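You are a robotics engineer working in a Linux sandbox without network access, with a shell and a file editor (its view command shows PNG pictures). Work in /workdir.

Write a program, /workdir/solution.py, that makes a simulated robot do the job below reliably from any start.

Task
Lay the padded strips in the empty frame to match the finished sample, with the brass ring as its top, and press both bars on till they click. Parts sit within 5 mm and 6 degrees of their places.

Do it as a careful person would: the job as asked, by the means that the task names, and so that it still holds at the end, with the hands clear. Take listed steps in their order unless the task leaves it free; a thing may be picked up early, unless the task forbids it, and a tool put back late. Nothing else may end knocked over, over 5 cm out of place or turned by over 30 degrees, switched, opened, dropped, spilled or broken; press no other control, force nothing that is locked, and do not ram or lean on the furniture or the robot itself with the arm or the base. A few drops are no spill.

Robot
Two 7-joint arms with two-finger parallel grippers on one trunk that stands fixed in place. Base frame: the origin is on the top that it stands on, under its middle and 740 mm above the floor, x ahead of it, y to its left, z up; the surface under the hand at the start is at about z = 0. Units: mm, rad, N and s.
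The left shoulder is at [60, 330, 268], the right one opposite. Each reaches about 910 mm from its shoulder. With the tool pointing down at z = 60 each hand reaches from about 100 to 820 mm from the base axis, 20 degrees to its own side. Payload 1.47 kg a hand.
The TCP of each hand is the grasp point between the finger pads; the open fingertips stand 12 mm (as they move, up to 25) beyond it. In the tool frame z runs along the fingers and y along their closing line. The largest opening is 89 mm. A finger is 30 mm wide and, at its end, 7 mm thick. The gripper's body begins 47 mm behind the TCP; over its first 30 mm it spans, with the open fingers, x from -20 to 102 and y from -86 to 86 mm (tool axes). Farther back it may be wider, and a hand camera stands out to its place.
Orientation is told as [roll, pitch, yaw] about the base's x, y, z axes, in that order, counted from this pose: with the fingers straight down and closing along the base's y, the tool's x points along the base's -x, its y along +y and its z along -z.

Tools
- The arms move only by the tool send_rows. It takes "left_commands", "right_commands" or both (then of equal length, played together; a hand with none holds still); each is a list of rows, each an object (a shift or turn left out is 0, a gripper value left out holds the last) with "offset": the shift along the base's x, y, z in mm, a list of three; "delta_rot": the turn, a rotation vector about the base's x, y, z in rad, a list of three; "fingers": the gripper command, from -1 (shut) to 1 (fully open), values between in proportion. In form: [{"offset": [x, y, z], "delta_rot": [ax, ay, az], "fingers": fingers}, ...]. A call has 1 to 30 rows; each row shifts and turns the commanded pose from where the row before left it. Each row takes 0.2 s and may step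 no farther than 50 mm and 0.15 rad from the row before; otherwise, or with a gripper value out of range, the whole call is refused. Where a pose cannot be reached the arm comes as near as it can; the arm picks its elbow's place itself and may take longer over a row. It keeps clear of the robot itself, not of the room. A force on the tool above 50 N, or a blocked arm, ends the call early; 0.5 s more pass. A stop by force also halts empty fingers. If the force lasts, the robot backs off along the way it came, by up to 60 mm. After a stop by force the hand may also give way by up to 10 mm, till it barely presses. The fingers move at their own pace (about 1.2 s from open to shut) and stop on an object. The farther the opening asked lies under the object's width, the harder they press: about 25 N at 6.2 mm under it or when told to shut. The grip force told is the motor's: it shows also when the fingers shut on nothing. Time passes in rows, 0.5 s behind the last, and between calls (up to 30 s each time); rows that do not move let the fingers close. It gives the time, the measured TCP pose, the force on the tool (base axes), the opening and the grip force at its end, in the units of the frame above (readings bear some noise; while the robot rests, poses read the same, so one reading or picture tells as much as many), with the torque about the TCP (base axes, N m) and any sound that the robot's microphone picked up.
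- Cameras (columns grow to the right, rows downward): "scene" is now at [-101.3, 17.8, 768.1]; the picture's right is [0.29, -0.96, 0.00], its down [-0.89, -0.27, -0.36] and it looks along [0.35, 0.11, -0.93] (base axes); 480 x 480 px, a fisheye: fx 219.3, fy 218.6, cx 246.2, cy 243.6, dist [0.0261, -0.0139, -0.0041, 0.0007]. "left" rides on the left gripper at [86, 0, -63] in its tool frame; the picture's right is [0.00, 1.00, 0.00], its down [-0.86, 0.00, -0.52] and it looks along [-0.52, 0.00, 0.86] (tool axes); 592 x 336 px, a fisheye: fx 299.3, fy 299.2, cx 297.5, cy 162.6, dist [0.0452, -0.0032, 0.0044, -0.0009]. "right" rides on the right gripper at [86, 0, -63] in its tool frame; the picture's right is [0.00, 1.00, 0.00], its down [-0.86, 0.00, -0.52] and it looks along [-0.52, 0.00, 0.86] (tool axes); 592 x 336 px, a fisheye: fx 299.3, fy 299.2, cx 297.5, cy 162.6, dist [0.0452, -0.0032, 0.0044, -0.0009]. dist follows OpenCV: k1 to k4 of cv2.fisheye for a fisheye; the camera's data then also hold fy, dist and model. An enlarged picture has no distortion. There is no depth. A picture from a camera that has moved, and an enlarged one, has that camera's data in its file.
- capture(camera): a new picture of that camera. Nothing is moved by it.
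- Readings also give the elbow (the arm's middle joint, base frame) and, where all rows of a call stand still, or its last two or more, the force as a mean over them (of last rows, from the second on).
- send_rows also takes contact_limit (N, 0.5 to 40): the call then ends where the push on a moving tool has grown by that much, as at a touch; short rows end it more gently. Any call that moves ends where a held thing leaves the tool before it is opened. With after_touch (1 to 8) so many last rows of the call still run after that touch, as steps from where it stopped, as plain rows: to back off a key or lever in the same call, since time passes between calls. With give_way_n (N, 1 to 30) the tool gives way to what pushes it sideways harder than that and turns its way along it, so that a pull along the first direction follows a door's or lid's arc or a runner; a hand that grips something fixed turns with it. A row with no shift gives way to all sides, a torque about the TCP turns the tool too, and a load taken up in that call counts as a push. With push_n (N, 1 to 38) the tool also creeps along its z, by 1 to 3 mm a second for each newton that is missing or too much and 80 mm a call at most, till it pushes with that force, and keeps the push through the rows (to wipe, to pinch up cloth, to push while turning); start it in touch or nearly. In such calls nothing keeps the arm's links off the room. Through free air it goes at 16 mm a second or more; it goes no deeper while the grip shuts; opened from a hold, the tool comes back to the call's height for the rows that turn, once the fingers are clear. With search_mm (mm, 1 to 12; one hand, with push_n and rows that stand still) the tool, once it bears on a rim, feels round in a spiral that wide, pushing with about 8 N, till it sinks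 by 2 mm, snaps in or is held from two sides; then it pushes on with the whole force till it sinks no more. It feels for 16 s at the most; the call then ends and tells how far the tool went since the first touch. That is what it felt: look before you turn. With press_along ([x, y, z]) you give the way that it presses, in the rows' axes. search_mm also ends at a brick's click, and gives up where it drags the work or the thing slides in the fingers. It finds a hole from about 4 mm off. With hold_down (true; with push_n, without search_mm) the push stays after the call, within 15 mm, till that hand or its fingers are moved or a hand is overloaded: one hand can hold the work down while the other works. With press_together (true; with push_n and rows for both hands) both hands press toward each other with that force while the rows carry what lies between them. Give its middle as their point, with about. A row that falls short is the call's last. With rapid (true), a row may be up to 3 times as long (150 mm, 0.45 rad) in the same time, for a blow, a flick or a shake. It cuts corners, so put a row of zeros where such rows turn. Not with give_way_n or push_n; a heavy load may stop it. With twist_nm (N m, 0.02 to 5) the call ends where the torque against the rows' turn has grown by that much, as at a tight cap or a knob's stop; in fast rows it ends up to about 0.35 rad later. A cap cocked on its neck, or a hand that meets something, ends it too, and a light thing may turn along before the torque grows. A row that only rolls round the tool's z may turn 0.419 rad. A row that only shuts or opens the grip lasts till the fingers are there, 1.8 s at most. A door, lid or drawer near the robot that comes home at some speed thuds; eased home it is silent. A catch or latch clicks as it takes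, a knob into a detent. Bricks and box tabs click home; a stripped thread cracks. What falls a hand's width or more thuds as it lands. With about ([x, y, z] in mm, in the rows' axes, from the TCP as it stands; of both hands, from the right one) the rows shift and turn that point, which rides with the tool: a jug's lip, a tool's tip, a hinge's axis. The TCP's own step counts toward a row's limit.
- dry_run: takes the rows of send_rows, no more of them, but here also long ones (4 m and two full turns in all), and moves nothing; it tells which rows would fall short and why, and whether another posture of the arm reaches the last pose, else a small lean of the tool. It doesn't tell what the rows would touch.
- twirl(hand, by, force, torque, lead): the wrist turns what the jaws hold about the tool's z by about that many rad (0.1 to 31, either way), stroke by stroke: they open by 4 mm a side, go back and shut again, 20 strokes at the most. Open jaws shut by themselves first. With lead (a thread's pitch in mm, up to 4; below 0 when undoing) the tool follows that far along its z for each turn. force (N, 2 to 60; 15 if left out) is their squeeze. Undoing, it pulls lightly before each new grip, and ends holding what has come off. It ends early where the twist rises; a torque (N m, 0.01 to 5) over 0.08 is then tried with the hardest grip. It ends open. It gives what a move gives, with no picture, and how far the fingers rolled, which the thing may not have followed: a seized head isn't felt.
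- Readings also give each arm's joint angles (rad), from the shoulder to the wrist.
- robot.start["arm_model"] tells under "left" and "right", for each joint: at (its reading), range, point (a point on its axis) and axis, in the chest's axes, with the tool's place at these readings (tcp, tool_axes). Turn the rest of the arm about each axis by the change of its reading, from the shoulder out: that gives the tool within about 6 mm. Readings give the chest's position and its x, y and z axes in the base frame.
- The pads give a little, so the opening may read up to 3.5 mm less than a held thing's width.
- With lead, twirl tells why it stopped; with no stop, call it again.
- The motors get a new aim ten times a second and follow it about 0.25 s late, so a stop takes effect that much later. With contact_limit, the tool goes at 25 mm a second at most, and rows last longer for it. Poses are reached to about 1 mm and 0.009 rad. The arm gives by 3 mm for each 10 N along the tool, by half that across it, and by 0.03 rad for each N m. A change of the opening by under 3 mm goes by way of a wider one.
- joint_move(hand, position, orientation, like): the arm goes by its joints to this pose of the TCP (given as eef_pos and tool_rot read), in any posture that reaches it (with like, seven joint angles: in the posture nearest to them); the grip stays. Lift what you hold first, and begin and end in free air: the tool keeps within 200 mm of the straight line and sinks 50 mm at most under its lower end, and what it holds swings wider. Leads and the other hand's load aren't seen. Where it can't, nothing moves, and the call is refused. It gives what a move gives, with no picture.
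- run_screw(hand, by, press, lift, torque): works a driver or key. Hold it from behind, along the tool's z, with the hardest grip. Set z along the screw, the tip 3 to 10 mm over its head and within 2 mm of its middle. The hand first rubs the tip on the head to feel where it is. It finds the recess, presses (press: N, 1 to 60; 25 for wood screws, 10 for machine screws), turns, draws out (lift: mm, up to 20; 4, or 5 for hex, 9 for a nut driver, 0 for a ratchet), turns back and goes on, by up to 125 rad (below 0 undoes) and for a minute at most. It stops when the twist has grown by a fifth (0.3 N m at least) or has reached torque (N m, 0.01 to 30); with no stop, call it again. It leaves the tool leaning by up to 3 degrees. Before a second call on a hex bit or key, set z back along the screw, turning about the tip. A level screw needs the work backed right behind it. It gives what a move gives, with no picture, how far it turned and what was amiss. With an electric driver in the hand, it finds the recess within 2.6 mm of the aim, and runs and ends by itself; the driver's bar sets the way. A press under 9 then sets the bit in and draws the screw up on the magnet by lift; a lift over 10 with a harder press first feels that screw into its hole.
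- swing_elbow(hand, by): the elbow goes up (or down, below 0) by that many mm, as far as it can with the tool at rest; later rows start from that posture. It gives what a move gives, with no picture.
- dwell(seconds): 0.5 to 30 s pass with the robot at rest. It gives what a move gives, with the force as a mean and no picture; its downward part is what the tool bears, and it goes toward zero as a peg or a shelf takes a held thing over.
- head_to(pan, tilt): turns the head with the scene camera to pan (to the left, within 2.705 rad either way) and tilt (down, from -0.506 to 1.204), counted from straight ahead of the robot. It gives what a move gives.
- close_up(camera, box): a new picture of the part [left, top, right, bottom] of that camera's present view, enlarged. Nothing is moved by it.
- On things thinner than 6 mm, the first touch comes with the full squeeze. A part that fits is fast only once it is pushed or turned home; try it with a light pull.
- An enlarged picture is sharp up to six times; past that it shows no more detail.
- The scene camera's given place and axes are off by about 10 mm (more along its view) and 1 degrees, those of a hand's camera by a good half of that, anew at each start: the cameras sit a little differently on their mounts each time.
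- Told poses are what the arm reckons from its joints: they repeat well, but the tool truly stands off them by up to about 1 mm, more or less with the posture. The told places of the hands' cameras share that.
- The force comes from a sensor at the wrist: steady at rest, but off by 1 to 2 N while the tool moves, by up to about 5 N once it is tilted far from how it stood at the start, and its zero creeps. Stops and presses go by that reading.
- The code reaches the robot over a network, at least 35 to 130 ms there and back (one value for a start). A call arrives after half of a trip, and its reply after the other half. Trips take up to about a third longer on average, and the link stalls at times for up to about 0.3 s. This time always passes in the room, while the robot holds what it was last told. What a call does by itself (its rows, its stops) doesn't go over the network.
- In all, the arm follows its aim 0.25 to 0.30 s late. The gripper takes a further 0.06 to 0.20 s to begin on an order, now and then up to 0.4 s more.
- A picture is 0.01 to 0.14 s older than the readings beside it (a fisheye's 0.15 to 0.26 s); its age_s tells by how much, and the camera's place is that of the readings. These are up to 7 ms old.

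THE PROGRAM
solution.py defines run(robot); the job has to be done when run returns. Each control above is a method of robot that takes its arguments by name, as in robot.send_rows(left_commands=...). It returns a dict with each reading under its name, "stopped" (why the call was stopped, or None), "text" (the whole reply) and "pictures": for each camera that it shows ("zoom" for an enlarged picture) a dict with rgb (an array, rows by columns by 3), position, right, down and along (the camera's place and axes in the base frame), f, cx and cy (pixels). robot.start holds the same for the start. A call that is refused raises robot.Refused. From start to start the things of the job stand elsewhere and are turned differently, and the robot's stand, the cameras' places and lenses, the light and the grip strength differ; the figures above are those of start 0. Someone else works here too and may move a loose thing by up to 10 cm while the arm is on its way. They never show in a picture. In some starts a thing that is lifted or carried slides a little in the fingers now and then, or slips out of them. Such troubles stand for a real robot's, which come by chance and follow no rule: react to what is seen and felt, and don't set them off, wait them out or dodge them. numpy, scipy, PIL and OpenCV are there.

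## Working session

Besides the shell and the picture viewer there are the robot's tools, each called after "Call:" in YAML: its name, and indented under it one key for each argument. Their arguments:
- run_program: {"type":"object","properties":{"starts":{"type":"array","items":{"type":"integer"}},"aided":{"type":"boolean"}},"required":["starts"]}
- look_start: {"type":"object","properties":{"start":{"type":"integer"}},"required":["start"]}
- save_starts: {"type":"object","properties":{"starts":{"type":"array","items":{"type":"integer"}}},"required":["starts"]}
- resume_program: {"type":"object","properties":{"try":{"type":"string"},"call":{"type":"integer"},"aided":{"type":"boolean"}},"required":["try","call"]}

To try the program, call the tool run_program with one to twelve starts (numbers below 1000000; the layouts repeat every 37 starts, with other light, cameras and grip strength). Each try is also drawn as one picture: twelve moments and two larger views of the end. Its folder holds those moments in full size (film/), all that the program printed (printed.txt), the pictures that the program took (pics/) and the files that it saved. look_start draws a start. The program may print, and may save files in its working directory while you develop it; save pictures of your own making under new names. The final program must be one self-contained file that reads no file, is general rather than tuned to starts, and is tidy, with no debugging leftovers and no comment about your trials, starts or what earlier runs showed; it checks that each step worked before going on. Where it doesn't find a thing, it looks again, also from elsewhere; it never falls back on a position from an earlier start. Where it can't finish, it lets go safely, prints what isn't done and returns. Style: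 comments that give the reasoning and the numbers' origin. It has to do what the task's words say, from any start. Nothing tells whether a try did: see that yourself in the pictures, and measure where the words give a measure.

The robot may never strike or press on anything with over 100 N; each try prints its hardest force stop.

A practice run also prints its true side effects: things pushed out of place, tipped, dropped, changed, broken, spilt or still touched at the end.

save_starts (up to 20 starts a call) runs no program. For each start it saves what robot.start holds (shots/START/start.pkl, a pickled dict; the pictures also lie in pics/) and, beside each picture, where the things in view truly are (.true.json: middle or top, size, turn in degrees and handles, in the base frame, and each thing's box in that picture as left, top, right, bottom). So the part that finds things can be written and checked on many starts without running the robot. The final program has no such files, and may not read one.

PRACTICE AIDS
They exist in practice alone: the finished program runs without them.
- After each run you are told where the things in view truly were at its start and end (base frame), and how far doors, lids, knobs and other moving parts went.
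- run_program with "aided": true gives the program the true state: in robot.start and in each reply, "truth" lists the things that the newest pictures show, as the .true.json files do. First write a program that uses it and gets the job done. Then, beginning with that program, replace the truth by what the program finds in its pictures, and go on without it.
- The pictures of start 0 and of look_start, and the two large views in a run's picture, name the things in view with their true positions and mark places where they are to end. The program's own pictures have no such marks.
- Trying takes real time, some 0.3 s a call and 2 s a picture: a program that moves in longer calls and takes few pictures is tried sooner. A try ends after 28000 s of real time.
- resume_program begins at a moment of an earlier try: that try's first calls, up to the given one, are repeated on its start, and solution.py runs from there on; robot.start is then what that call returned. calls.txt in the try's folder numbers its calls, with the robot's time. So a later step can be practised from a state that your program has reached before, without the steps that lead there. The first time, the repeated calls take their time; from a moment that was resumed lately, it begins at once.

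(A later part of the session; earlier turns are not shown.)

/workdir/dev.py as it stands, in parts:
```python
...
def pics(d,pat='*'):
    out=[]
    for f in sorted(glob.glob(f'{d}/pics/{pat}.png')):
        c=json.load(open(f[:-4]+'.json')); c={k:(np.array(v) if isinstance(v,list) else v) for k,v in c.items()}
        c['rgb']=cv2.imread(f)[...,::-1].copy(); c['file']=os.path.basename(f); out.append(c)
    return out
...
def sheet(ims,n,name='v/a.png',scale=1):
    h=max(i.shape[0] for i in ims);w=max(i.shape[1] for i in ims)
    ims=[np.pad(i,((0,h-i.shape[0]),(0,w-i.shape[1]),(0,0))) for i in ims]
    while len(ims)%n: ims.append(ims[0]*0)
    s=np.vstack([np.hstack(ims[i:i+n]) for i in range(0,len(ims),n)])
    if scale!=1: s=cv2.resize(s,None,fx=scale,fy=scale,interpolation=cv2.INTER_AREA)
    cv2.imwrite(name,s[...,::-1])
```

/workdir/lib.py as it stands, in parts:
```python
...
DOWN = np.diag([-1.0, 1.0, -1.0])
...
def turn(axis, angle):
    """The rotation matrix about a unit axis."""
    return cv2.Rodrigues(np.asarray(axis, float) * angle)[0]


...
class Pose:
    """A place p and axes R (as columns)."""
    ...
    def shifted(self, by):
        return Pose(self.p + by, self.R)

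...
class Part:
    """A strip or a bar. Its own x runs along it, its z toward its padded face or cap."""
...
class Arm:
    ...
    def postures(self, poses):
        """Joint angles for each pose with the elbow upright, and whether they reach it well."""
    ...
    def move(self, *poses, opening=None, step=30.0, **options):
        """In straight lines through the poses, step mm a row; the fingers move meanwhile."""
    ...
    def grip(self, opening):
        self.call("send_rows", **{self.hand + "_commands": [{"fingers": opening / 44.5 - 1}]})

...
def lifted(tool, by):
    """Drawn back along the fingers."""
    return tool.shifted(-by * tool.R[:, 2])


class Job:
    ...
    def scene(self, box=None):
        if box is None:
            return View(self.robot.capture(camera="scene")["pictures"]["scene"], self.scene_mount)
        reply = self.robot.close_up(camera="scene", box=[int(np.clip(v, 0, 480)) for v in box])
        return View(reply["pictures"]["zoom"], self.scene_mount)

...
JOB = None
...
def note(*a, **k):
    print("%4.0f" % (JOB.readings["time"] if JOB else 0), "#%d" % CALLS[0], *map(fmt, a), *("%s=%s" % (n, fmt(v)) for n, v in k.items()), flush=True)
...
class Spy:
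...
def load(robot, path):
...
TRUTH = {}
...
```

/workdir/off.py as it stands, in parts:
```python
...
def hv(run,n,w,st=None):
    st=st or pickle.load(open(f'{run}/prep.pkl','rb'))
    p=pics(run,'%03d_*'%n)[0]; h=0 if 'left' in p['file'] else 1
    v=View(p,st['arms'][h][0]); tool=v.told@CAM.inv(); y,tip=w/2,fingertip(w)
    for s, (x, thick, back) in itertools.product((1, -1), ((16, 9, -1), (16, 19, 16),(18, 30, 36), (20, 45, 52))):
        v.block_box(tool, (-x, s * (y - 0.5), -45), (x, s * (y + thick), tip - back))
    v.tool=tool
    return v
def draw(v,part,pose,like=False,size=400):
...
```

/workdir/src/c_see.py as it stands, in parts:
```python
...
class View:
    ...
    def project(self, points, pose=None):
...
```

```bash
cd /workdir && sed -n 381,700p src/e_job.py; cat src/z_debug.py r1.py; cat build.sh ed.py off.py dev.py
```

```text
    def find(self, part):
        """Looks ever more widely until a hand's view shows the part; gives that view."""
        for _ in range(4):
            if part.pose is None:
                self.search(part)
            before = part.pose
            try:
                view = self.side_view(self.best_grasp(part))
                if self.locate(part, view):
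                    return view
            except Trouble as why:
                print(why)
            if part.pose is before:
                view = self.look_at(part.pose.p)
                if self.locate(part, view):
                    return view
            if part.pose is before:
                part.pose = None
                self.resurvey()
        raise Trouble(f"{part} isn't where it seemed to be")

    def measure(self, part):
        """Finds just how the part lies, from a view beside it and one from over the grasp."""
        views = [self.find(part)]
        grasp = self.best_grasp(part)
        self.approach(grasp)
        views.append(grasp.arm.look())
        for _ in range(2):
            spread = (6, 4, 5, 0.15, 0.12, 0.1)
            fit = fit_part(views, part, part.pose, spread, (5, 3, 1.5))
            if fit.score < 0.85 or not upright(fit.pose):
                along = part.pose.R[:, 0] if abs(part.pose.R[2, 0]) < 0.7 else part.pose.R[:, 1]
                flat = Pose.flat(*fit.pose.p, np.arctan2(along[1], along[0]))
                other = self.fit_lying(views, part, flat, spread, reaches=(6, 4, 2.5, 1.5))
                fit = other if other.score > fit.score - 0.05 * upright(other.pose) else fit
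            note("fit", part, fit.pose, o=fit.outline, e=fit.ends, f=fit.faces, truth=true_of(part, fit.pose))
            dump("fit", views, part, part.pose)
            if fit.score < 0.4:
                raise Trouble(f"two views of {part} don't agree")
            part.pose = fit.pose
            if abs(fit.pose.R[2, 2]) > 0.7 or len(views) > 2:
                break
            # It lies on its side: a look at the other side makes sure which is the backing.
            views.append(self.side_view(self.best_grasp(part), opposite=views[0]))

    def take(self, part):
        """Grips the part and lifts it clear."""
        self.measure(part)
        grasp = self.best_grasp(part)
        arm = grasp.arm
        self.approach(grasp)
        if not arm.feel(grasp.tool):
            raise Trouble(f"a finger came down on something beside {part}")
        arm.settle(grasp.tool, 0.6)
        arm.grip(0)
        note("grip", arm.hand, arm.pose, want=grasp.tool.p, width=arm.opening, direct=grasp.direct)
        # The pads give about 0.4 mm, so the opening tells a strip's width from its height.
        if abs(arm.opening + 0.5 - grasp.width) > 1.2:
            gripped = arm.opening
            arm.grip(grasp.width + 12)
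            raise Trouble(f"the fingers shut to {gripped:.1f} mm on {part}")
        # The pads have turned it square to themselves and put it midway between them.
        held = arm.pose.inv() @ part.pose
        closing = held.R @ held.R[1].round()
        grasp.held = Pose(held.p * (1, 0, 1), turn(np.cross(closing, Y), 1.0) @ held.R)
        arm.load = load_of(part, grasp.held)
        self.holding = grasp
        lowest = (arm.pose(arm.load[:, :3])[:, 2] - arm.load[:, 3]).min()
        arm.move(arm.aim.shifted(Z * 12), arm.aim.shifted(Z * max(20, CLUTTER + 18 - lowest)), step=15)
        self.still_held(grasp, part)

    def approach(self, grasp):
        """To 45 mm short of the grasp, with 6 mm of room at each finger."""
        arm, above = grasp.arm, lifted(grasp.tool, 45)
        near = np.abs(arm.postures([above])[0][0] - arm.q).max() < 0.5
        if not near:
            arm.travel(above)
        arm.move(above, opening=grasp.width + 12)
        if abs(arm.opening - grasp.width - 12) > 2:
            arm.grip(grasp.width + 12)

    def let_go(self, part, pose):
        self.holding.arm.load, self.holding, part.pose = np.zeros((0, 4)), None, pose

    def still_held(self, grasp, part):
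        if grasp.arm.opening < grasp.width - 5:
            raise Trouble(f"{part} slipped out of the fingers")

    def in_hand(self, grasp, part, view):
        """Measures how the held part sits: between the pads it can only slide and pitch."""
        arm, fits = grasp.arm, []
        for along in (0, 7, -7, 15, -15):
            guess = arm.pose @ grasp.held @ Pose(X * along)
            fits.append(fit_part([view], part, guess, (5, 0.5, 2.5, 0.002, 0.08, 0.005), (5, 2.5, 1)))
            if min(fits[-1].outline, fits[-1].ends) > 0.7:
                break
        fit = max(fits, key=lambda f: f.outline * f.ends)
        note("in hand", grasp.held, arm.pose.inv() @ fit.pose, o=fit.outline, e=fit.ends, f=fit.faces)
        dump("hand", [view], part, arm.pose @ grasp.held, tool=arm.pose)
        if min(fit.outline, fit.ends) < 0.45:
            return False
        grasp.held = arm.pose.inv() @ fit.pose
        return True

    def set_down(self, grasp, part):
        """Puts the part on bare table where it can be taken better, tipping it toward upright."""
        arm, now = grasp.arm, grasp.arm.pose @ grasp.held
        up = np.abs(part.pose.R[2]).argmax()
        y = grasp.held.R[1].round()
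        z = np.eye(3)[up] * np.sign(part.pose.R[2, up])
        level = np.array([np.cross(y, z), y, z])
        # Rolled about x, the face that looks along +y or -y comes up.
        way = 0 if upright(part.pose) else level[1, 2] or 1
        bare = self.chart.like["wood"] > 0.5
        bare = cv2.morphologyEx(bare.astype(np.uint8), cv2.MORPH_CLOSE, self.chart.disc(3)) > 0
        bare &= ~self.chart.within(self.frame, np.array([OUTER, RING + 15]), 10)
        bare &= self.chart.points[..., 0] > 60
        for other in self.parts:
            if other.pose and other is not part and not other.done:
                bare &= ~self.chart.within(Pose.flat(*other.pose.p, other.pose.yaw), other.half, 5)
        for pose, low, high in self.furniture:
            bare &= box_distance(pose.inv()(self.chart.points), low, high) > 0
        room = cv2.distanceTransform(np.pad(bare, 1).astype(np.uint8), cv2.DIST_L2, 5)[1:-1, 1:-1]
        room *= Chart.CELL
        balls = np.vstack([hand_balls(grasp.width + 8), arm.load])
        places = self.chart.points[::12, ::12][room[::12, ::12] > 30] * (1, 1, 0)
        spots = []
        for yaw in np.arange(0, 2 * np.pi, np.pi / 8):
            rest = part.resting(0, 0, turn(Z, yaw) @ turn(X, way * TIPPED) @ level, 0)
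            centres = (rest @ grasp.held.inv())(balls[:, :3])
            low = centres[:, 2] - balls[:, 3] < CLUTTER
            cells = (places[:, None] + centres[low] - self.chart.points[0, 0])[..., 1::-1] / Chart.CELL
            spare = (sample(room, cells) - balls[low, 3]).min(1)
            spots += [(np.linalg.norm(p - now.p) / 200 + np.linalg.norm(p - self.frame.p) / 100
                       - min(s, 40) / 15, rest.shifted(p), yaw)
                      for p, s in zip(places, spare) if s > 14]
        spots = sorted(spots, key=lambda s: s[0])[:900]
        tools = [s[1] @ grasp.held.inv() for s in spots]
        q, gaps = arm.feasible(tools + [t.shifted(Z * 60) for t in tools], grasp.width + 8)
        gaps = gaps.reshape(2, -1).min(0)
        order = sorted(np.flatnonzero(gaps > 12), key=lambda i: spots[i][0] + np.abs(q[i] - arm.q).max())
        if not order:
            raise Trouble(f"there is no room to put {part} down")

        def outcome(i):
            rest, yaw = spots[i][1:]
            return part.resting(*rest.p[:2], turn(Z, yaw) @ turn(X, way * np.pi / 2) @ level, 0)

        def handy(i):
            try:
                return self.best_grasp(part, outcome(i)).direct
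            except Trouble:
                return False

        placers = [a for a in self.arms if self.way_in(a, part, Pose(Z * 28, DOWN))]
        likely = [i for i in order if any(270 < np.hypot(*(spots[i][1].p - a.shoulder)[:2]) < 660
                                          for a in placers)]
        i = next((i for i in likely[:12] if handy(i)), order[0])
        tool = tools[i]
        note("set down", spots[i][1], tool, way=way)
        arm.travel(tool.shifted(Z * 60))
        self.still_held(grasp, part)
        arm.move(tool.shifted(Z * 28))
        arm.feel(tool.shifted(Z * -6), 2.0)
        note("down", arm.pose, want=tool.p, force=arm.force)
        if arm.pose.p[2] > tool.p[2] + 12:
            self.chart.like["wood"][self.chart.within(Pose(spots[i][1].p), np.array([60, 60]))] = 0
            raise Trouble(f"something lies where {part} was to go")
        arm.move(arm.aim.shifted(Z * 1.5))
        arm.grip(grasp.width + 6)
        self.let_go(part, outcome(i))
        out = lifted(arm.aim, 25)
        arm.move(out, out.shifted(Z * 50), step=12)

    # ------------------------------------------------------------------------ laying

    def over_frame(self, grasp, part):
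        """Carries the part over the frame and measures both; gives the pose that lays it."""
        arm = grasp.arm
        for _ in range(3):
            way = self.way_in(arm, part, grasp.held)
            if way is None:
                break
            arm.travel(way[0])
            self.still_held(grasp, part)
            view = arm.look()
            if not self.in_hand(grasp, part, view):
                # Pale cloth in the hand's shadow hardly shows against the felt, but on wood it does.
                hover, outward = arm.aim, arm.aim.R[:, 0]
                poses = [hover.shifted(by * outward) for by in (110, 70)]
                for pose, gap in zip(poses, arm.feasible(poses, arm.opening)[1]):
                    if gap > 5:
                        arm.move(pose)
                        break
                if not self.in_hand(grasp, part, arm.look()):
                    grasp.direct = False
                    raise Trouble(f"{part} doesn't sit in the fingers as it was taken")
                arm.move(hover)
            view.block((arm.pose @ grasp.held)(box_points(-part.half - 2, part.half + 2, 5)))
            if self.check_frame(arm, view):
                note("frame", self.frame)
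                return max(self.slot_tools(part, grasp.held), key=lambda t: t.R[:, 1] @ way[1].R[:, 1])
        raise Trouble(f"the frame can't be found or reached with {part}")

    def lay_strip(self, grasp, part):
        arm = grasp.arm
        home = self.over_frame(grasp, part)
        reach = fingertip(grasp.width) + arm.tip_error
        tips = home([(x, s * (grasp.width / 2 + 3.5), reach) for x in (-15, 15) for s in (1, -1)])
        over_strips = any(box_distance((self.frame @ p.slot).inv()(tips), -p.half, p.half).min() < 2
                          for p in self.parts if p.done)
        # The tips must stay just over the strips that lie there, and the strip over the felt.
        rise = max(1.2, (TOP + 1.0 - tips[:, 2].min()) * over_strips)
        away = self.frame.R @ self.lay @ (-1, 1, 0)
        axis = self.frame.R @ part.slot.R[:, 0]
        along = axis * (axis @ away)
        across = away - along
        against_rail = (self.frame.R @ part.slot.p) @ across > INNER - WIDE
        note("lay", home, rise=rise, tight=against_rail)
        start = home.shifted(ASIDE * away)
        arm.move(start.shifted(Z * 60), start.shifted(Z * (HIGH + 10)))
        end = home.shifted(Z * rise - OVERRUN * away)
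        if against_rail:
            # The gap is hardly wider than the strip. The rail is lower than the strips, so this
            # one is first slid against them over it; then its leading end is dipped, to meet
            # the end rail while the other end still clears the one opposite.
            self.lower(arm, part, start.shifted(Z * max(rise, RAIL - FLOOR + 2.5)))
            level = home.shifted(ASIDE * along - OVERRUN * across + Z * max(rise, RAIL - FLOOR + 2.5))
            arm.move(level, step=2)
            arm.settle(level)
            note("level", arm.pose, want=level.p, force=arm.force)
            middle = Pose((self.frame @ part.slot).p)
            dip = Pose(R=turn(np.cross(along, Z), 4.0 / part.half[0]))
            end = (middle @ dip @ middle.inv() @ home).shifted(
                Z * max(rise + 0.7, RAIL - FLOOR - 0.5) - OVERRUN * away)
            self.lower(arm, part, end.shifted((ASIDE + OVERRUN) * along), arm.aim.p - arm.pose.p)
        else:
            self.lower(arm, part, start.shifted(Z * rise))
        arm.move(end, step=2)
        arm.settle(end)
        note("end", arm.pose, want=end.p, force=arm.force, turn=rotvec(end.R @ arm.pose.R.T))
        arm.grip(grasp.width + 7)
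        self.let_go(part, self.frame @ part.slot)
        # A touch on its top tells whether it lies on the felt, and presses it down if need be.
        touch = Pose(part.pose.p * (1, 1, 0) + Z * (TOP + fingertip(0) + arm.tip_error), self.overlooks(home)[0].R)
        arm.move(arm.aim.shifted(Z * (touch.p[2] + 16 - arm.aim.p[2])), lifted(touch, 16))
        arm.grip(0)
        arm.feel(lifted(touch, -4), 3.0)
        proud = arm.pose.p[2] - touch.p[2]
        note("touch", proud=proud, force=arm.force)
        arm.move(lifted(touch, 55), opening=32)
        if abs(proud) > 2:
            raise Trouble(f"{part} stands {proud:.1f} mm proud")
        part.done = True

    def lower(self, arm, part, pose, lag=np.zeros(3)):
        if not arm.feel(pose.shifted(lag * (1, 1, 0)), 3.0) and arm.pose.p[2] > pose.p[2] + 1.5:
            raise Trouble(f"{part} met something {arm.pose.p[2] - pose.p[2]:.1f} mm too high")

    def recover(self, part):
        """After trouble: the hands go up out of the clutter, and a lost part is written off."""
        grasp = self.holding
        if grasp and grasp.arm.opening < grasp.width - 5:
            fell_at = grasp.arm.pose @ grasp.held
            self.let_go(part, Pose.flat(*fell_at.p[:2], 13, fell_at.yaw))
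        for arm in self.arms:
            if arm.pose.p[2] < 95:
                arm.aim = arm.pose
                arm.move(arm.aim.shifted(Z * (100 - arm.aim.p[2])), step=15, contact_limit=20)

    def put_in(self, part):
        """Brings one part to its place, turning it over or handing it on as needed."""
        troubles = 0
        for _ in range(16):
            try:
                if self.holding is None:
                    self.take(part)
                if not self.holding.direct:
                    self.set_down(self.holding, part)
                elif part.is_bar:
                    self.fit_bar(self.holding, part)
                else:
                    self.lay_strip(self.holding, part)
            except Trouble as why:
                print(f"{part}: {why}")
                troubles += 1
                if troubles > 2:
                    raise
                self.recover(part)
            if part.done:
                return

    def prepare(self):
        for arm in self.arms:
            arm.joint_move(PARKED)
        self.read_the_sample()
        self.survey()
        if not self.spot_frame(self.chart):
            raise Trouble("the frame can't be found")
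        for arm in sorted(self.arms, key=lambda a: -np.linalg.norm(a.shoulder - self.frame.p)):
            self.calibrate(arm)
            note("calibrated", arm.hand, self.frame, mount=arm.mount * (1, 1, 1, 100, 100, 100), tip=arm.tip_error)
        # The frame, now known well, shows how far the scene camera's told place is off.
        self.survey()
        seen = self.chart.find_frame()
        if seen and np.linalg.norm(self.frame.p - seen[0].p) < 40:
            off = self.frame.p - seen[0].p
            self.scene_mount[:3] = off @ self.chart.views[0].told.R
            self.sample = self.sample.shifted(off)
        self.resurvey()

import time, pickle, os
T0 = time.time()
JOB = None
def fmt(v):
    if isinstance(v, Pose):
        R = v.R @ DOWN if v.R[2, 2] < -0.3 else v.R
        return "<%s|%s>" % (" ".join("%.1f" % x for x in v.p), " ".join("%.3f" % x for x in Rotation.from_matrix(R).as_euler("xyz")))
    if isinstance(v, np.ndarray): return "[%s]" % " ".join("%.4g" % round(x, 3 if np.abs(v).max() < 0.2 else 1) for x in v.ravel())
    if isinstance(v, (float, np.floating)): return "%.2f" % v
    return str(v)
def note(*a, **k):
    print("%4.0f" % (JOB.readings["time"] if JOB else 0), "#%d" % CALLS[0], *map(fmt, a), *("%s=%s" % (n, fmt(v)) for n, v in k.items()), flush=True)
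CALLS = [0]
class Spy:
    def __init__(s, robot): s._r = robot; s.start = robot.start; s.Refused = robot.Refused
    def __getattr__(s, name):
        f = getattr(s._r, name)
        def g(**k):
            CALLS[0] += 1
            r = f(**k)
            if name in ('capture', 'close_up'):
                TRUTH['n'] = TRUTH.get('n', 2) + 1
                if 'truth' in r: TRUTH['t'] = r['truth']
            extra = [l for l in r['text'].split('\n') if not (l.startswith(('left_', 'right_', 'chest', 'head', 'time')) or 'joints allow' in l)]
            if name in ('send_rows', 'joint_move') and extra: note('   ', name, [e[:150] for e in extra])
            return r
        return g
def save(job, name):
    r = job.robot; job.robot = None
    for a in job.arms: a.robot = None
    ch = job.chart; v = ch.views; ch.views = []; like = ch.like; ch.like = {'wood': like['wood']}
    pts = ch.points; ch.points = pts.astype(np.float32)
    def plain(o):
        if isinstance(o, Pose): return ('Pose', o.p, o.R)
        if isinstance(o, (list, tuple)): return type(o)(plain(x) for x in o)
        return o
    st = dict(frame=plain(job.frame), sample=plain(job.sample), lay=job.lay, furniture=plain(job.furniture), scene_mount=job.scene_mount,
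              parts=[(p.colour, p.size, plain(p.slot), plain(p.pose), p.done) for p in job.parts],
              arms=[(a.mount, a.tip_error, plain(a.aim)) for a in job.arms], call=CALLS[0],
              start={k: v for k, v in r.start.items() if k != 'pictures'}, wood=(like['wood'] * 255).astype(np.uint8), seen=ch.seen)
    pickle.dump(st, open(name + '.pkl', 'wb'))
    ch.views = v; ch.like = like; ch.points = pts
    job.robot = r
    for a in job.arms: a.robot = r
def load(robot, path):
    st = pickle.load(open(path, 'rb'))
    def rich(o):
        if isinstance(o, tuple) and len(o) == 3 and isinstance(o[0], str): return Pose(o[1], o[2])
        if isinstance(o, (list, tuple)): return type(o)(rich(x) for x in o)
        return o
    now = robot.start; robot.start = {**st['start'], **{k: v for k, v in now.items() if k != 'arm_model'}}
    job = Job(robot); job.frame = rich(st['frame']); job.sample = rich(st['sample']); job.lay = st['lay']; job.furniture[:] = rich(st['furniture']); job.scene_mount = st['scene_mount']
    for c, size, slot, pose, done in st['parts']:
        p = Part(c, BAR if c == 'brown' else size, rich(slot)); p.pose = rich(pose); p.done = done; job.parts.append(p)
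        if p.is_bar: p.slot = Pose((0, np.sign(p.slot.p[1]) * PEG_ACROSS, RAIL + BAR[2] / 2))
    for a, (m, t, aim) in zip(job.arms, st['arms']): a.mount, a.tip_error, a.aim = m, t, rich(aim)
    ch = Chart.__new__(Chart); xs, ys = np.arange(-40, 820, 2.5), np.arange(-1020, 1020, 2.5)
    ch.points = np.stack([*np.meshgrid(xs, ys, indexing='ij'), np.full((len(xs), len(ys)), 16.)], -1); ch.like = {'wood': st['wood'] / np.float32(255)}; ch.seen = st['seen']; ch.views = []
    job.chart = ch; CALLS[0] = st['call']
    return job
TRUTH = {}
def true_of(part, pose):
    T = [t for t in TRUTH.get('t', []) if abs(t['size'][0] - part.size[0]) < 3 or part.is_bar]
    if not T: return None
    t = min(T, key=lambda t: np.linalg.norm(t['centre'] - pose.p))
    return "%s,%s,%s" % (t['centre'], t['yaw'], t['tilt'])
ND = [0]
def dump(kind, views, part, guess, **k):
    ND[0] += 1
    pickle.dump(dict(kind=kind, views=[(v.call, v.pose.p, v.pose.R, np.packbits(v.clear > 0)) for v in views], colour=part and part.colour, size=part and part.size, guess=(guess.p, guess.R),
                     truth=TRUTH.get('t'), **{n: (v.p, v.R) if isinstance(v, Pose) else v for n, v in k.items()}), open('d%03d_%s.pkl' % (CALLS[0], kind), 'wb'))
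_vi = View.__init__
def _init(s, picture, *a):
    _vi(s, picture, *a); s.call = TRUTH.get('n')
View.__init__ = _init

def run(robot):
    global JOB
    job = JOB = Job(Spy(robot))
    job.prepare()
    save(job, 'prep')
    try:
        for k, p in enumerate(job.parts[:17]):
            job.put_in(p)
            save(job, 'p%02d' % k); note('saved', k, real=time.time() - T0)
        for p in job.parts[17:]:
            job.measure(p)
    except Trouble as e: print('END', e)
    print('\n' * 40)
#!/bin/sh
cat src/[a-y]_*.py src/z_debug.py > lib.py
cat lib.py "$1" > solution.py

def sub(path,pairs):
    path='/workdir/src/'+path
    s=open(path).read()
    for a,b in pairs:
        assert s.count(a)==1,(path,a,s.count(a))
        s=s.replace(a,b)
    open(path,'w').write(s)
def between(path,a,b,new):
    path='/workdir/src/'+path
    s=open(path).read(); i=s.index(a); j=s.index(b,i+1) if b else len(s)
    open(path,'w').write(s[:i]+new+s[j:])
from lib import *
from dev import *
import lib
CAM=Pose((86,0,-63),np.array([[0,1,0],[-0.857,0,-0.515],[-0.515,0,0.857]]).T)
def hv(run,n,w,st=None):
    st=st or pickle.load(open(f'{run}/prep.pkl','rb'))
    p=pics(run,'%03d_*'%n)[0]; h=0 if 'left' in p['file'] else 1
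    v=View(p,st['arms'][h][0]); tool=v.told@CAM.inv(); y,tip=w/2,fingertip(w)
    for s, (x, thick, back) in itertools.product((1, -1), ((16, 9, -1), (16, 19, 16),(18, 30, 36), (20, 45, 52))):
        v.block_box(tool, (-x, s * (y - 0.5), -45), (x, s * (y + thick), tip - back))
    v.tool=tool
    return v
def draw(v,part,pose,like=False,size=400):
    P,A,I,O=silhouette(part,pose.inv()(v.pose.p)); L=own_colours(v,part,pose)
    m=Edges(v,L,pose,P,A,I,max(2,1.5*v.pixels_per_mm(pose.p)))
    im=v.rgb.astype(np.uint8) if not like else np.dstack([L*255]*3).astype(np.uint8)
    uv=v.project(pose(O)); lo=np.maximum(uv.min(0)-20,0).astype(int); hi=np.minimum(uv.max(0)+20,im.shape[1::-1]).astype(int)
    if (hi-lo).min()<5: return np.zeros((10,10,3),np.uint8)
    k=size/(hi-lo).max(); im=cv2.resize(im[lo[1]:hi[1],lo[0]:hi[0]],None,fx=k,fy=k,interpolation=cv2.INTER_CUBIC)
    f=lambda u:tuple(((u-lo+0.5)*k).astype(int).tolist())
    for u in v.project(pose(P)): cv2.circle(im,f(u),1,(255,0,0),-1)
    for u in m.found: cv2.circle(im,f(u),1,(0,255,0),-1)
    return im
import json,glob,os,cv2,numpy as np,pickle
def pics(d,pat='*'):
    out=[]
    for f in sorted(glob.glob(f'{d}/pics/{pat}.png')):
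        c=json.load(open(f[:-4]+'.json')); c={k:(np.array(v) if isinstance(v,list) else v) for k,v in c.items()}
        c['rgb']=cv2.imread(f)[...,::-1].copy(); c['file']=os.path.basename(f); out.append(c)
    return out
def truth(s):
    T={}
    for c in ['scene','left','right']:
        for x in json.load(open(f'shots/{s%37}/pics/000_{c}.true.json'))['things']: T[(x['name'],tuple(x['centre']))]=x
    return list(T.values())
COL={32:'yellow',52:None,72:None}
def colour_of(t):
    L=int(t['size'][0]); n=t['name']
    if 'square' in n: return 'red'
    if 'frame' in n: return None
    short={32:'yellow',52:'green',72:'cream',92:'orange',112:'pink',132:'blue',152:'white',172:'teal'}
    long={52:'yellow',72:'green',92:'cream',112:'orange',132:'pink',152:'blue',172:'white',192:'teal'}
    return short[L] if 'short' in n else long[L]
def sheet(ims,n,name='v/a.png',scale=1):
    h=max(i.shape[0] for i in ims);w=max(i.shape[1] for i in ims)
    ims=[np.pad(i,((0,h-i.shape[0]),(0,w-i.shape[1]),(0,0))) for i in ims]
    while len(ims)%n: ims.append(ims[0]*0)
    s=np.vstack([np.hstack(ims[i:i+n]) for i in range(0,len(ims),n)])
    if scale!=1: s=cv2.resize(s,None,fx=scale,fy=scale,interpolation=cv2.INTER_AREA)
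    cv2.imwrite(name,s[...,::-1])
```

```bash
cd /workdir && ls runs | tail -8; cut -c1-220 runs/013_start4/printed.txt | head -120
```

```text
011_start5
011_start6
011_start7
011_start8
011_start9
012_start0
013_start0
013_start4
  34 #29     send_rows ["stopped in row 4 (right hand): the force on the tool changed by as much as was asked; the commanded pose now lies on the row's line, as far along as t"]
  36 #30 calibrated right <344.3 235.6 0.0|0.000 0.000 -1.612> mount=[-2.8 -3.5 0.6 -1.2 0.2 -0.7] tip=0.38
  65 #52     send_rows ["stopped in row 4 (left hand): the force on the tool changed by as much as was asked; the commanded pose now lies on the row's line, as far along as th"]
  68 #53 calibrated left <343.0 237.2 0.0|0.000 0.000 -1.595> mount=[-7.3 4.2 -13.7 0.4 0.9 -0.5] tip=-0.32
  82 #65 locate the white piece of 172 mm <334.5 554.1 9.6|0.055 0.008 1.586> blob=173.55 length=178.22 o=0.89 e=0.79 f=1.00
  85 #68 fit the white piece of 172 mm <340.6 559.9 19.3|0.030 -0.010 1.579> o=0.80 e=0.82 f=1.00 truth=[341.0, 562.0, 17.0],-90.0,0
  92 #73 grip left <340.9 577.1 47.4|-0.027 0.010 -1.566> want=[341.3 577.6 47.6] width=19.10 direct=False
  93 #74 set down <620.0 -30.0 9.0|0.000 0.000 -1.178> <626.7 -46.2 36.9|0.000 0.000 1.963> way=0
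 100 #78     send_rows ["stopped in row 7 (left hand): the force on the tool changed by as much as was asked; the commanded pose now lies on the row's line, as far along as th"]
 102 #78 down <627.3 -46.4 39.9|0.000 0.000 1.965> want=[626.7 -46.2 36.9] force=[0.4 -0.1 0.7]
 116 #87 locate the white piece of 172 mm <624.1 -34.8 5.7|-0.207 0.029 1.941> blob=168.12 length=173.02 o=0.96 e=0.95 f=1.00
 119 #90 fit the white piece of 172 mm <620.7 -35.0 10.3|-0.082 -0.008 1.958> o=0.79 e=0.91 f=0.97 truth=[621.0, -33.0, 9.0],112.0,0
 124 #93 grip right <611.9 -19.8 39.3|0.084 0.003 -1.185> want=[611.8 -19.4 39.2] width=19.10 direct=True
 130 #98 in hand <-17.4 -0.0 29.0|-0.000 -0.005 3.142> <-18.3 0.1 30.5|-0.002 0.024 3.139> o=0.73 e=0.96 f=1.00
 130 #98 frame <344.0 236.1 0.0|0.000 0.000 -1.612>
 130 #98 lay <258.3 247.3 45.9|0.002 0.024 -1.615> rise=1.20 tight=False
 132 #100     send_rows ["stopped in row 6 (right hand): the force on the tool changed by as much as was asked; the commanded pose now lies on the row's line, as far along as t"]
the white piece of 172 mm: the right arm fell short: None
 143 #108 in hand <-18.3 0.1 30.5|-0.002 0.024 3.139> <-18.1 0.2 30.6|-0.005 0.023 3.139> o=0.77 e=0.94 f=1.00
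 143 #108 frame <341.9 235.7 0.0|0.000 0.000 -1.622>
 143 #108 lay <256.1 247.5 46.0|0.005 0.023 -1.625> rise=1.20 tight=False
 145 #110     send_rows ["stopped in row 6 (right hand): the force on the tool changed by as much as was asked; the commanded pose now lies on the row's line, as far along as t"]
 151 #114 end <256.0 247.2 47.5|0.005 0.019 -1.621> want=[255.7 247.1 47.2] force=[1.6 0 3.7] turn=[0.004 0 -0.004]
 155 #118     send_rows ["stopped in row 4 (right hand): the force on the tool changed by as much as was asked; the commanded pose now lies on the row's line, as far along as t"]
 156 #118 touch proud=-0.20 force=[-0.3 -0.2 1.2]
 158 #119 saved 0 real=239.89
 169 #126 locate the white piece of 152 mm <527.6 564.3 8.3|0.056 0.045 0.336> blob=157.09 length=154.04 o=0.71 e=0.42 f=1.00
 172 #129 fit the white piece of 152 mm <537.9 563.6 16.5|0.056 0.069 0.349> o=0.73 e=0.51 f=1.00 truth=[540.0, 564.0, 15.0],19.0,5
 181 #135 grip left <547.1 565.6 43.9|-0.056 -0.070 -2.796> want=[547.8 565.5 44] width=19.10 direct=True
 185 #139 in hand <-7.4 0.0 28.0|0.000 -0.001 3.142> <-10.5 0.5 29.5|-0.001 -0.003 3.130> o=0.81 e=0.71 f=0.95
 185 #139 frame <340.7 236.3 0.0|0.000 0.000 -1.601>
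 185 #139 lay <348.7 150.5 44.5|0.001 -0.003 3.100> rise=1.20 tight=False
 190 #143 end <348.4 150.1 45.7|-0.001 -0.004 3.099> want=[348.3 150.1 45.7] force=[-0.8 2.2 1.4] turn=[-0.002 -0.001 0.001]
 194 #147     send_rows ["stopped in row 5 (left hand): the force on the tool changed by as much as was asked; the commanded pose now lies on the row's line, as far along as th"]
 196 #147 touch proud=-0.10 force=[-0.4 -0.2 1]
 197 #148 saved 1 real=296.82
 200 #151 locate the pink piece of 132 mm <539.2 -38.2 7.9|1.675 -0.025 1.808> blob=125.99 length=130.55 o=0.80 e=0.54 f=0.90
 203 #154 fit the pink piece of 132 mm <539.3 -39.3 8.2|1.666 -0.014 1.801> o=0.79 e=0.59 f=0.98 truth=[540.0, -42.0, 10.0],102.0,90
 206 #157 fit the pink piece of 132 mm <539.5 -40.6 8.6|1.681 -0.011 1.801> o=0.75 e=0.51 f=0.92 truth=[540.0, -42.0, 10.0],102.0,90
 213 #161 grip left <543.0 -40.4 37.0|0.110 -0.005 1.801> want=[542.5 -40.2 36] width=18.50 direct=False
 214 #162 set down <650.0 -150.0 13.1|0.621 0.000 1.963> <628.6 -159.2 29.8|-0.950 0.004 1.958> way=-1.00
 219 #166     send_rows ["stopped in row 7 (left hand): the force on the tool changed by as much as was asked; the commanded pose now lies on the row's line, as far along as th"]
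 222 #166 down <628.3 -159.4 27.7|-0.953 0.004 1.955> want=[628.6 -159.2 29.8] force=[-2.8 1 0.4]
 236 #175 locate the pink piece of 132 mm <658.7 -151.0 10.1|1.630 -0.051 1.979> blob=128.73 length=134.30 o=0.89 e=0.70 f=0.97
 241 #179 fit the pink piece of 132 mm <659.5 -150.7 8.5|1.660 0.002 1.946> o=0.79 e=0.57 f=0.96 truth=[659.0, -148.0, 10.0],112.0,90
 243 #182 fit the pink piece of 132 mm <659.3 -150.9 8.8|1.656 0.006 1.943> o=0.74 e=0.54 f=0.94 truth=[659.0, -148.0, 10.0],112.0,90
 250 #185 grip right <658.8 -142.7 36.4|-0.091 -0.307 -1.176> want=[658.7 -143 35.9] width=18.50 direct=False
 251 #186 set down <650.0 -240.0 13.1|0.621 0.000 1.178> <632.1 -224.3 29.3|0.972 -0.174 -2.212> way=1.00
 257 #190     send_rows ["stopped in row 7 (right hand): the force on the tool changed by as much as was asked; the commanded pose now lies on the row's line, as far along as t"]
 259 #190 down <632.9 -224.0 28.9|0.972 -0.176 -2.213> want=[632.1 -224.3 29.3] force=[-0.6 -0.4 0.6]
 267 #196 locate the pink piece of 132 mm <659.6 -241.1 9.7|1.679 -0.029 1.194> blob=127.35 length=128.09 o=0.87 e=0.64 f=0.84
 270 #200 fit the pink piece of 132 mm <661.5 -239.5 8.2|1.659 0.002 1.177> o=0.83 e=0.63 f=0.91 truth=[660.0, -241.0, 10.0],67.0,90
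 273 #203 fit the pink piece of 132 mm <661.4 -239.5 8.2|1.657 0.000 1.178> o=0.84 e=0.67 f=0.93 truth=[660.0, -241.0, 10.0],67.0,90
 280 #206 grip right <661.2 -247.2 35.3|0.091 -0.295 1.148> want=[660.7 -247.4 35.3] width=18.50 direct=False
 281 #207 set down <650.0 -210.0 13.1|0.621 0.000 1.571> <627.8 -217.2 29.0|-0.971 -0.171 1.814> way=-1.00
 287 #211     send_rows ["stopped in row 7 (right hand): the force on the tool changed by as much as was asked; the commanded pose now lies on the row's line, as far along as t"]
 290 #211 down <628.3 -216.9 28.6|-0.974 -0.169 1.818> want=[627.8 -217.2 29] force=[0.2 -0.3 0.7]
 298 #217 locate the pink piece of 132 mm <657.8 -211.6 8.7|1.655 -0.027 1.582> blob=124.35 length=128.49 o=0.87 e=0.70 f=0.88
Traceback (most recent call last):
  File "solution.py", line 1791, in run
    job.put_in(p)
    ~~~~~~~~~~^^^
  File "solution.py", line 1673, in put_in
    self.take(part)
    ~~~~~~~~~^^^^^^
  File "solution.py", line 1444, in take
    self.measure(part)
    ~~~~~~~~~~~~^^^^^^
  File "solution.py", line 1430, in measure
    other = self.fit_lying(views, part, flat, spread, reaches=(6, 4, 2.5, 1.5))
  File "solution.py", line 1276, in fit_lying
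    fit = fit_part(views, part, guess, spread, **options)
  File "solution.py", line 742, in fit_part
    points, along, inward, _ = silhouette(part, pose.inv()(view.pose.p))
                               ~~~~~~~~~~^^^^^^^^^^^^^^^^^^^^^^^^^^^^^^^
  File "solution.py", line 648, in silhouette
    return (*np.array(rows).transpose(1, 0, 2), outline)
             ~~~~~~~~~~~~~~~~~~~~~~~~^^^^^^^^^
ValueError: axes don't match array
```

```bash
cd /workdir && cut -c1-220 runs/013_start0/printed.txt | head -40; ls runs/013_start0/pics | head -50
```

```text
  34 #29     send_rows ["stopped in row 4 (right hand): the force on the tool changed by as much as was asked; the commanded pose now lies on the row's line, as far along as t"]
  36 #30 calibrated right <340.8 225.1 0.0|0.000 0.000 -1.585> mount=[6.5 5.7 -8.3 -0.6 -0.2 -0.5] tip=0.18
  63 #52     send_rows ["stopped in row 4 (left hand): the force on the tool changed by as much as was asked; the commanded pose now lies on the row's line, as far along as th"]
  66 #53 calibrated left <341.0 225.2 0.0|0.000 0.000 -1.580> mount=[-1.2 4.3 9.2 0.4 0.1 -0.7] tip=0.48
Traceback (most recent call last):
  File "solution.py", line 1787, in run
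    job.prepare()
    ~~~~~~~~~~~^^
  File "solution.py", line 1706, in prepare
    self.resurvey()
    ~~~~~~~~~~~~~^^
  File "solution.py", line 1214, in resurvey
    self.survey()
    ~~~~~~~~~~~^^
  File "solution.py", line 1110, in survey
    self.furniture[:] = self.chart.find_walls() + [
                        ~~~~~~~~~~~~~~~~~~~~~^^
  File "solution.py", line 864, in find_walls
    far, right, left = np.percentile(x, 99), *np.percentile(y, (0.3, 99.7))
                       ~~~~~~~~~~~~~^^^^^^^
000_left.json
000_left.png
000_right.json
000_right.png
000_scene.json
000_scene.png
006_scene.json
006_scene.png
007_zoom.json
007_zoom.png
008_zoom.json
008_zoom.png
009_zoom.json
009_zoom.png
010_zoom.json
010_zoom.png
015_right.json
015_right.png
018_right.json
018_right.png
022_right.json
022_right.png
025_right.json
025_right.png
029_right.json
029_right.png
043_left.json
043_left.png
046_left.json
046_left.png
050_left.json
050_left.png
053_left.json
053_left.png
057_left.json
057_left.png
067_zoom.json
067_zoom.png
068_zoom.json
068_zoom.png
069_zoom.json
069_zoom.png
070_zoom.json
070_zoom.png
071_zoom.json
071_zoom.png
072_zoom.json
072_zoom.png
```

```bash
cd /workdir && python -c "
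from dev import *
P=pics('runs/013_start0')
d={p['file']:p for p in P}
ims=[cv2.resize(d[k]['rgb'],(320,320),interpolation=cv2.INTER_AREA) for k in ['008_zoom.png','009_zoom.png','010_zoom.png','067_zoom.png','068_zoom.png','069_zoom.png','070_zoom.png','071_zoom.png','072_zoom.png']]
sheet(ims,3)
for k in ['009_zoom.png','068_zoom.png','071_zoom.png']: print(d[k]['position'],d[k]['along'],d[k]['rgb'].shape)
"; ls runs/013_start4/; sed -n 60,80p runs/013_start0/calls.txt | cut -c1-200
```

```text
[-9.000e+01  1.000e-01  7.748e+02] [ 4.541e-01  7.000e-04 -8.910e-01] (480, 480, 3)
[-9.000e+01  1.000e-01  7.748e+02] [ 4.541e-01  7.000e-04 -8.909e-01] (480, 480, 3)
[-9.000e+01  1.000e-01  7.748e+02] [ 4.541e-01  7.000e-04 -8.910e-01] (480, 480, 3)
calls.txt
d068_fit.pkl
d090_fit.pkl
d098_hand.pkl
d108_hand.pkl
d129_fit.pkl
d139_hand.pkl
d154_fit.pkl
d157_fit.pkl
d179_fit.pkl
d182_fit.pkl
d200_fit.pkl
d203_fit.pkl
film
film.png
p00.pkl
p01.pkl
pics
prep.pkl
printed.txt
solution.py
60 70.9 s close_up
61 71.0 s close_up
```

View /workdir/v/a.png

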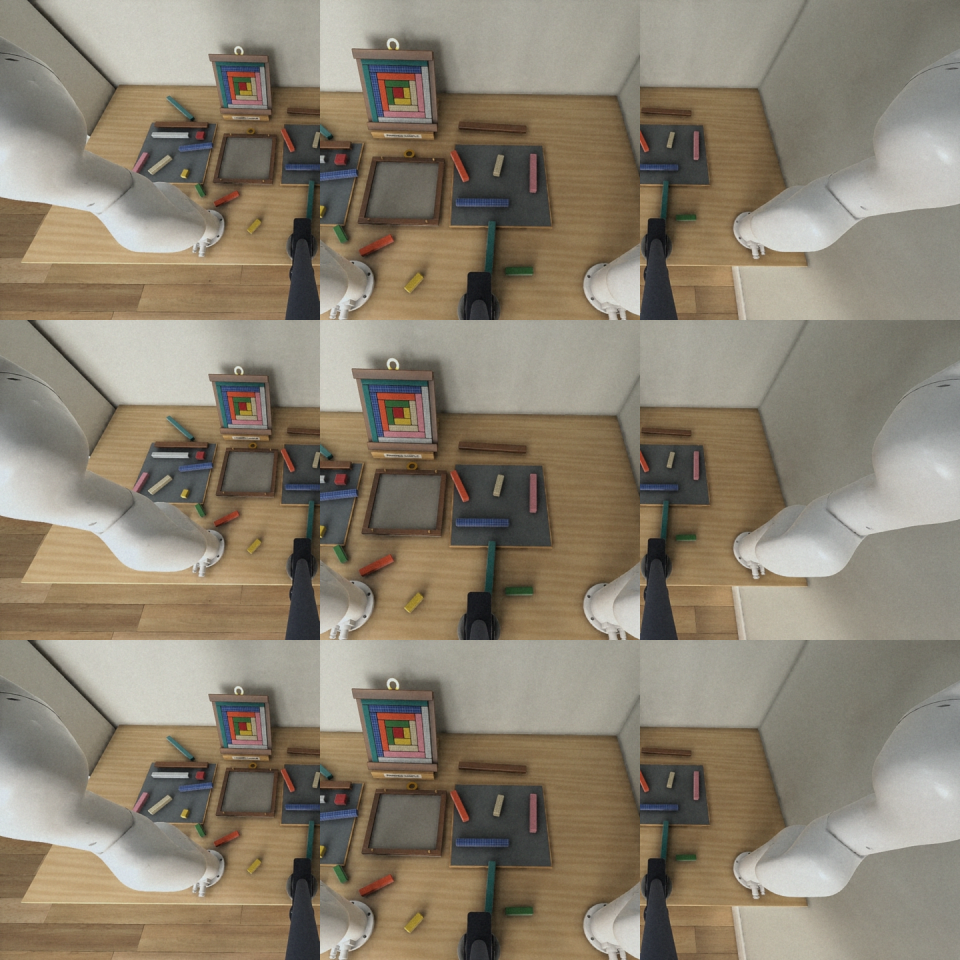

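```bash
cd /workdir && ./build.sh r1.py && cat > t1.py <<'E'
from off import *
run='runs/013_start4'
d=pickle.load(open(f'{run}/d157_fit.pkl','rb'))
print([v[0] for v in d['views']])
import glob
print(sorted(os.path.basename(f) for f in glob.glob(run+'/pics/*.png'))[-22:])
E
python t1.py; sed -n 150,172p runs/013_start4/calls.txt | cut -c1-150
```

```text
[33, 34, 35]
['071_zoom.png', '072_zoom.png', '077_left.png', '081_left.png', '105_right.png', '108_right.png', '118_right.png', '129_right.png', '150_left.png', '153_left.png', '165_left.png', '178_left.png', '181_left.png', '185_left.png', '205_right.png', '210_right.png', '213_right.png', '228_right.png', '233_right.png', '236_right.png', '251_right.png', '256_right.png']
150 200.0 s dwell
151 200.0 s capture
152 201.9 s send_rows
153 202.9 s dwell
154 203.0 s capture
155 204.8 s joint_move
156 205.9 s dwell
157 205.9 s capture
158 208.1 s send_rows
159 210.7 s send_rows
160 211.5 s send_rows
161 212.9 s send_rows
162 214.5 s send_rows
163 216.3 s joint_move
164 218.4 s joint_move
165 219.4 s send_rows
166 221.7 s send_rows
167 222.5 s send_rows
168 223.5 s send_rows
169 225.7 s send_rows
170 228.3 s joint_move
171 230.8 s joint_move
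172 233.2 s joint_move
```

```bash
cd /workdir && cat > t1.py <<'E'
from off import *
run='runs/013_start4'
d=pickle.load(open(f'{run}/d157_fit.pkl','rb'))
part=Part('pink',(132,20,18),None)
ims=[]
pose=Pose((539.5,-40.6,8.6),Rotation.from_euler('xyz',(1.681,-0.011,1.801)).as_matrix())
for n,w in ((178,32),(181,30),(185,30)):
    v=hv(run,n,w)
    ims.append(draw(v,part,pose,size=520))
sheet(ims,2)
E
python t1.py
```

```text
(no output)
```

View /workdir/v/a.png

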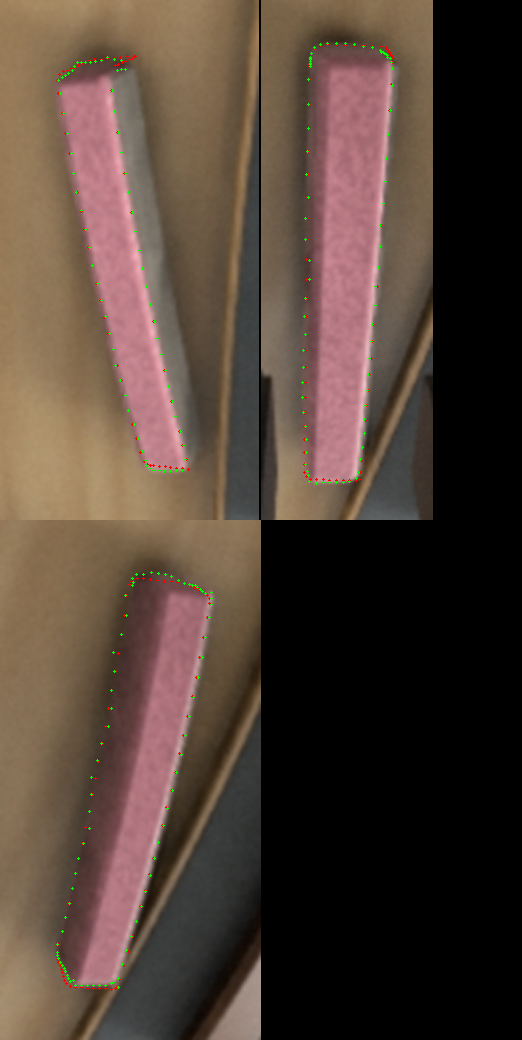

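```bash
cd /workdir && cat > r2.py <<'E'

def run(robot):
    global JOB
    job = JOB = load(Spy(robot), '/workdir/runs/013_start4/p01.pkl')
    arm = job.arms[0]; arm.aim = arm.pose; o = job.arms[1]
    # the other hand looks along the strip from its end
    c = np.array([650, -150, 12.]); ax = np.array([-0.382, 0.924, 0])
    poses = []
    for d in (150, 180, 210):
        for tilt in (0.75, 0.6, 0.45):
            for s in (1,):
                R = turn(Z, np.arctan2(ax[1], ax[0]) + np.pi) @ turn(Y, 0) @ DOWN
                R = turn(Z, np.arctan2(ax[1], ax[0])) @ turn(Y, -tilt) @ DOWN
                poses.append(Pose(c - d * ax + 45 * Z + np.array([30, 12, 0]), R))
    q, ok = o.postures(poses); note('ok', ok * 1.0)
    def shot():
        job.robot.dwell(seconds=0.5)
        job.robot.capture(camera='left')
        u, v = job.scene().project(c[None])[0]
        job.scene((u - 25, v - 25, u + 25, v + 25))
        note('shot', arm.pose, arm.opening, arm.force, [(t['centre'], t['tilt'], t['yaw']) for t in TRUTH.get('t', []) if abs(t['size'][0] - 132) < 2])
    shot()
    arm.move(arm.aim.shifted(Z * 1.5)); shot()
    arm.grip(24); shot()
    for k in range(4):
        arm.move(lifted(arm.aim, 3)); shot()
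    print('\n' * 30)
E
./build.sh r2.py
```

```text
(no output)
```

Call:
resume_program:
  try: "013_start4"
  call: 166
  aided: true

```text
start 4: the program ran to its end; ended at 236 s after 34 calls; force stops 0; side effects: none; picture: runs/014_start4/film.png
truly, at the start (base frame, mm): patchwork frame middle [359.0, 237.0, 11.0], turned -92.0 degrees; long padded strip middle [245.0, 552.0, 17.0], turned -90.0 degrees; short padded strip middle [186.0, 610.0, 9.0], turned 127.0 degrees; short padded strip middle [193.0, 433.0, 9.0], turned -91.0 degrees; short padded strip middle [419.0, 574.0, 17.0], turned 66.0 degrees; long padded strip middle [341.0, 562.0, 17.0], turned -90.0 degrees; short padded strip middle [152.0, 247.0, 9.0], turned -172.0 degrees; short padded strip middle [655.0, 471.0, 9.0], turned 175.0 degrees; long padded strip middle [117.0, 575.0, 9.0], turned 64.0 degrees; short padded strip middle [540.0, 564.0, 15.0], turned 19.0 degrees; padded square middle [290.0, 555.0, 17.0], turned -65.0 degrees; short padded strip middle [152.0, -163.0, 9.0], turned 99.0 degrees; long padded strip middle [239.0, -268.0, 9.0], turned -42.0 degrees; long padded strip middle [326.0, 53.0, 17.0], turned -4.0 degrees; short padded strip middle [141.0, 92.0, 9.0], turned 6.0 degrees; long padded strip middle [540.0, -42.0, 10.0], turned 102.0 degrees
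truly, at the end (base frame, mm): patchwork frame middle [356.0, 236.0, 11.0], turned -92.0 degrees; long padded strip middle [245.0, 552.0, 17.0], turned -90.0 degrees; short padded strip middle [186.0, 610.0, 9.0], turned 127.0 degrees; short padded strip middle [419.0, 574.0, 17.0], turned 66.0 degrees; long padded strip middle [254.0, 231.0, 15.0], turned 87.0 degrees; short padded strip middle [152.0, 247.0, 9.0], turned -172.0 degrees; short padded strip middle [655.0, 471.0, 9.0], turned 175.0 degrees; long padded strip middle [117.0, 575.0, 9.0], turned 64.0 degrees; short padded strip middle [343.0, 150.0, 15.0], turned -2.0 degrees; padded square middle [290.0, 555.0, 17.0], turned -65.0 degrees; short padded strip middle [152.0, -163.0, 9.0], turned 99.0 degrees; long padded strip middle [239.0, -268.0, 9.0], turned -42.0 degrees; long padded strip middle [326.0, 53.0, 17.0], turned -4.0 degrees; short padded strip middle [141.0, 92.0, 9.0], turned 6.0 degrees; long padded strip middle [658.0, -149.0, 10.0], turned 111.0 degrees; long padded strip middle [348.0, -243.0, 13.0], turned -44.0 degrees
 222 #148 ok [0 0 0 0 0 0 0 0 0]
 222 #152 shot <628.5 -159.6 27.6|-0.949 0.004 1.956> 18.50 [-3.3 0.3 1.6] [([655.0, 471.0, 9.0], 0, 175.0), ([649.0, -153.0, 13.0], 29, 112.0)]
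 224 #157 shot <628.5 -159.6 29.1|-0.951 0.003 1.956> 18.50 [-3.1 0.8 0.1] [([655.0, 471.0, 9.0], 0, 175.0), ([649.0, -152.0, 15.0], 29, 112.0)]
 226 #162 shot <629.0 -159.2 30.0|-0.951 0.003 1.956> 24.00 [-2.2 1.5 2] [([655.0, 471.0, 9.0], 0, 175.0), ([658.0, -149.0, 10.0], 90, 111.0)]
 228 #167 shot <626.0 -160.4 30.5|-0.949 0.002 1.956> 24.00 [-2.9 1 0.4] [([655.0, 471.0, 9.0], 0, 175.0), ([658.0, -149.0, 10.0], 90, 111.0)]
 230 #172 shot <624.0 -161.0 32.8|-0.951 0.004 1.957> 24.00 [-3.1 0.9 0] [([655.0, 471.0, 9.0], 0, 175.0), ([658.0, -149.0, 10.0], 90, 111.0)]
 232 #177 shot <621.6 -161.6 34.3|-0.951 0.004 1.957> 24.00 [-3 0.9 -0.3] [([655.0, 471.0, 9.0], 0, 175.0), ([658.0, -149.0, 10.0], 90, 111.0)]
 234 #182 shot <619.8 -162.5 35.7|-0.951 0.004 1.957> 24.00 [-3 1 -0.1] [([655.0, 471.0, 9.0], 0, 175.0), ([658.0, -149.0, 10.0], 90, 111.0)]
```

```bash
cd /workdir && python -c "
from dev import *
P=pics('runs/014_start4')
print([p['file'] for p in P][-24:])
L=[p for p in P if 'left' in p['file']][-7:][:3]
Zm=[p for p in P if 'zoom' in p['file']][-7:][:3]
ims=[cv2.resize(p['rgb'][:,130:466],(400,400),interpolation=cv2.INTER_CUBIC) for p in L]+[cv2.resize(p['rgb'],(400,400)) for p in Zm]
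sheet(ims,3)
"
```

```text
['199_left.png', '200_scene.png', '201_zoom.png', '204_left.png', '205_scene.png', '206_zoom.png', '209_left.png', '210_scene.png', '211_zoom.png', '214_left.png', '215_scene.png', '216_zoom.png', '219_left.png', '220_scene.png', '221_zoom.png', '224_left.png', '225_scene.png', '226_zoom.png', '229_left.png', '230_scene.png', '231_zoom.png']
```

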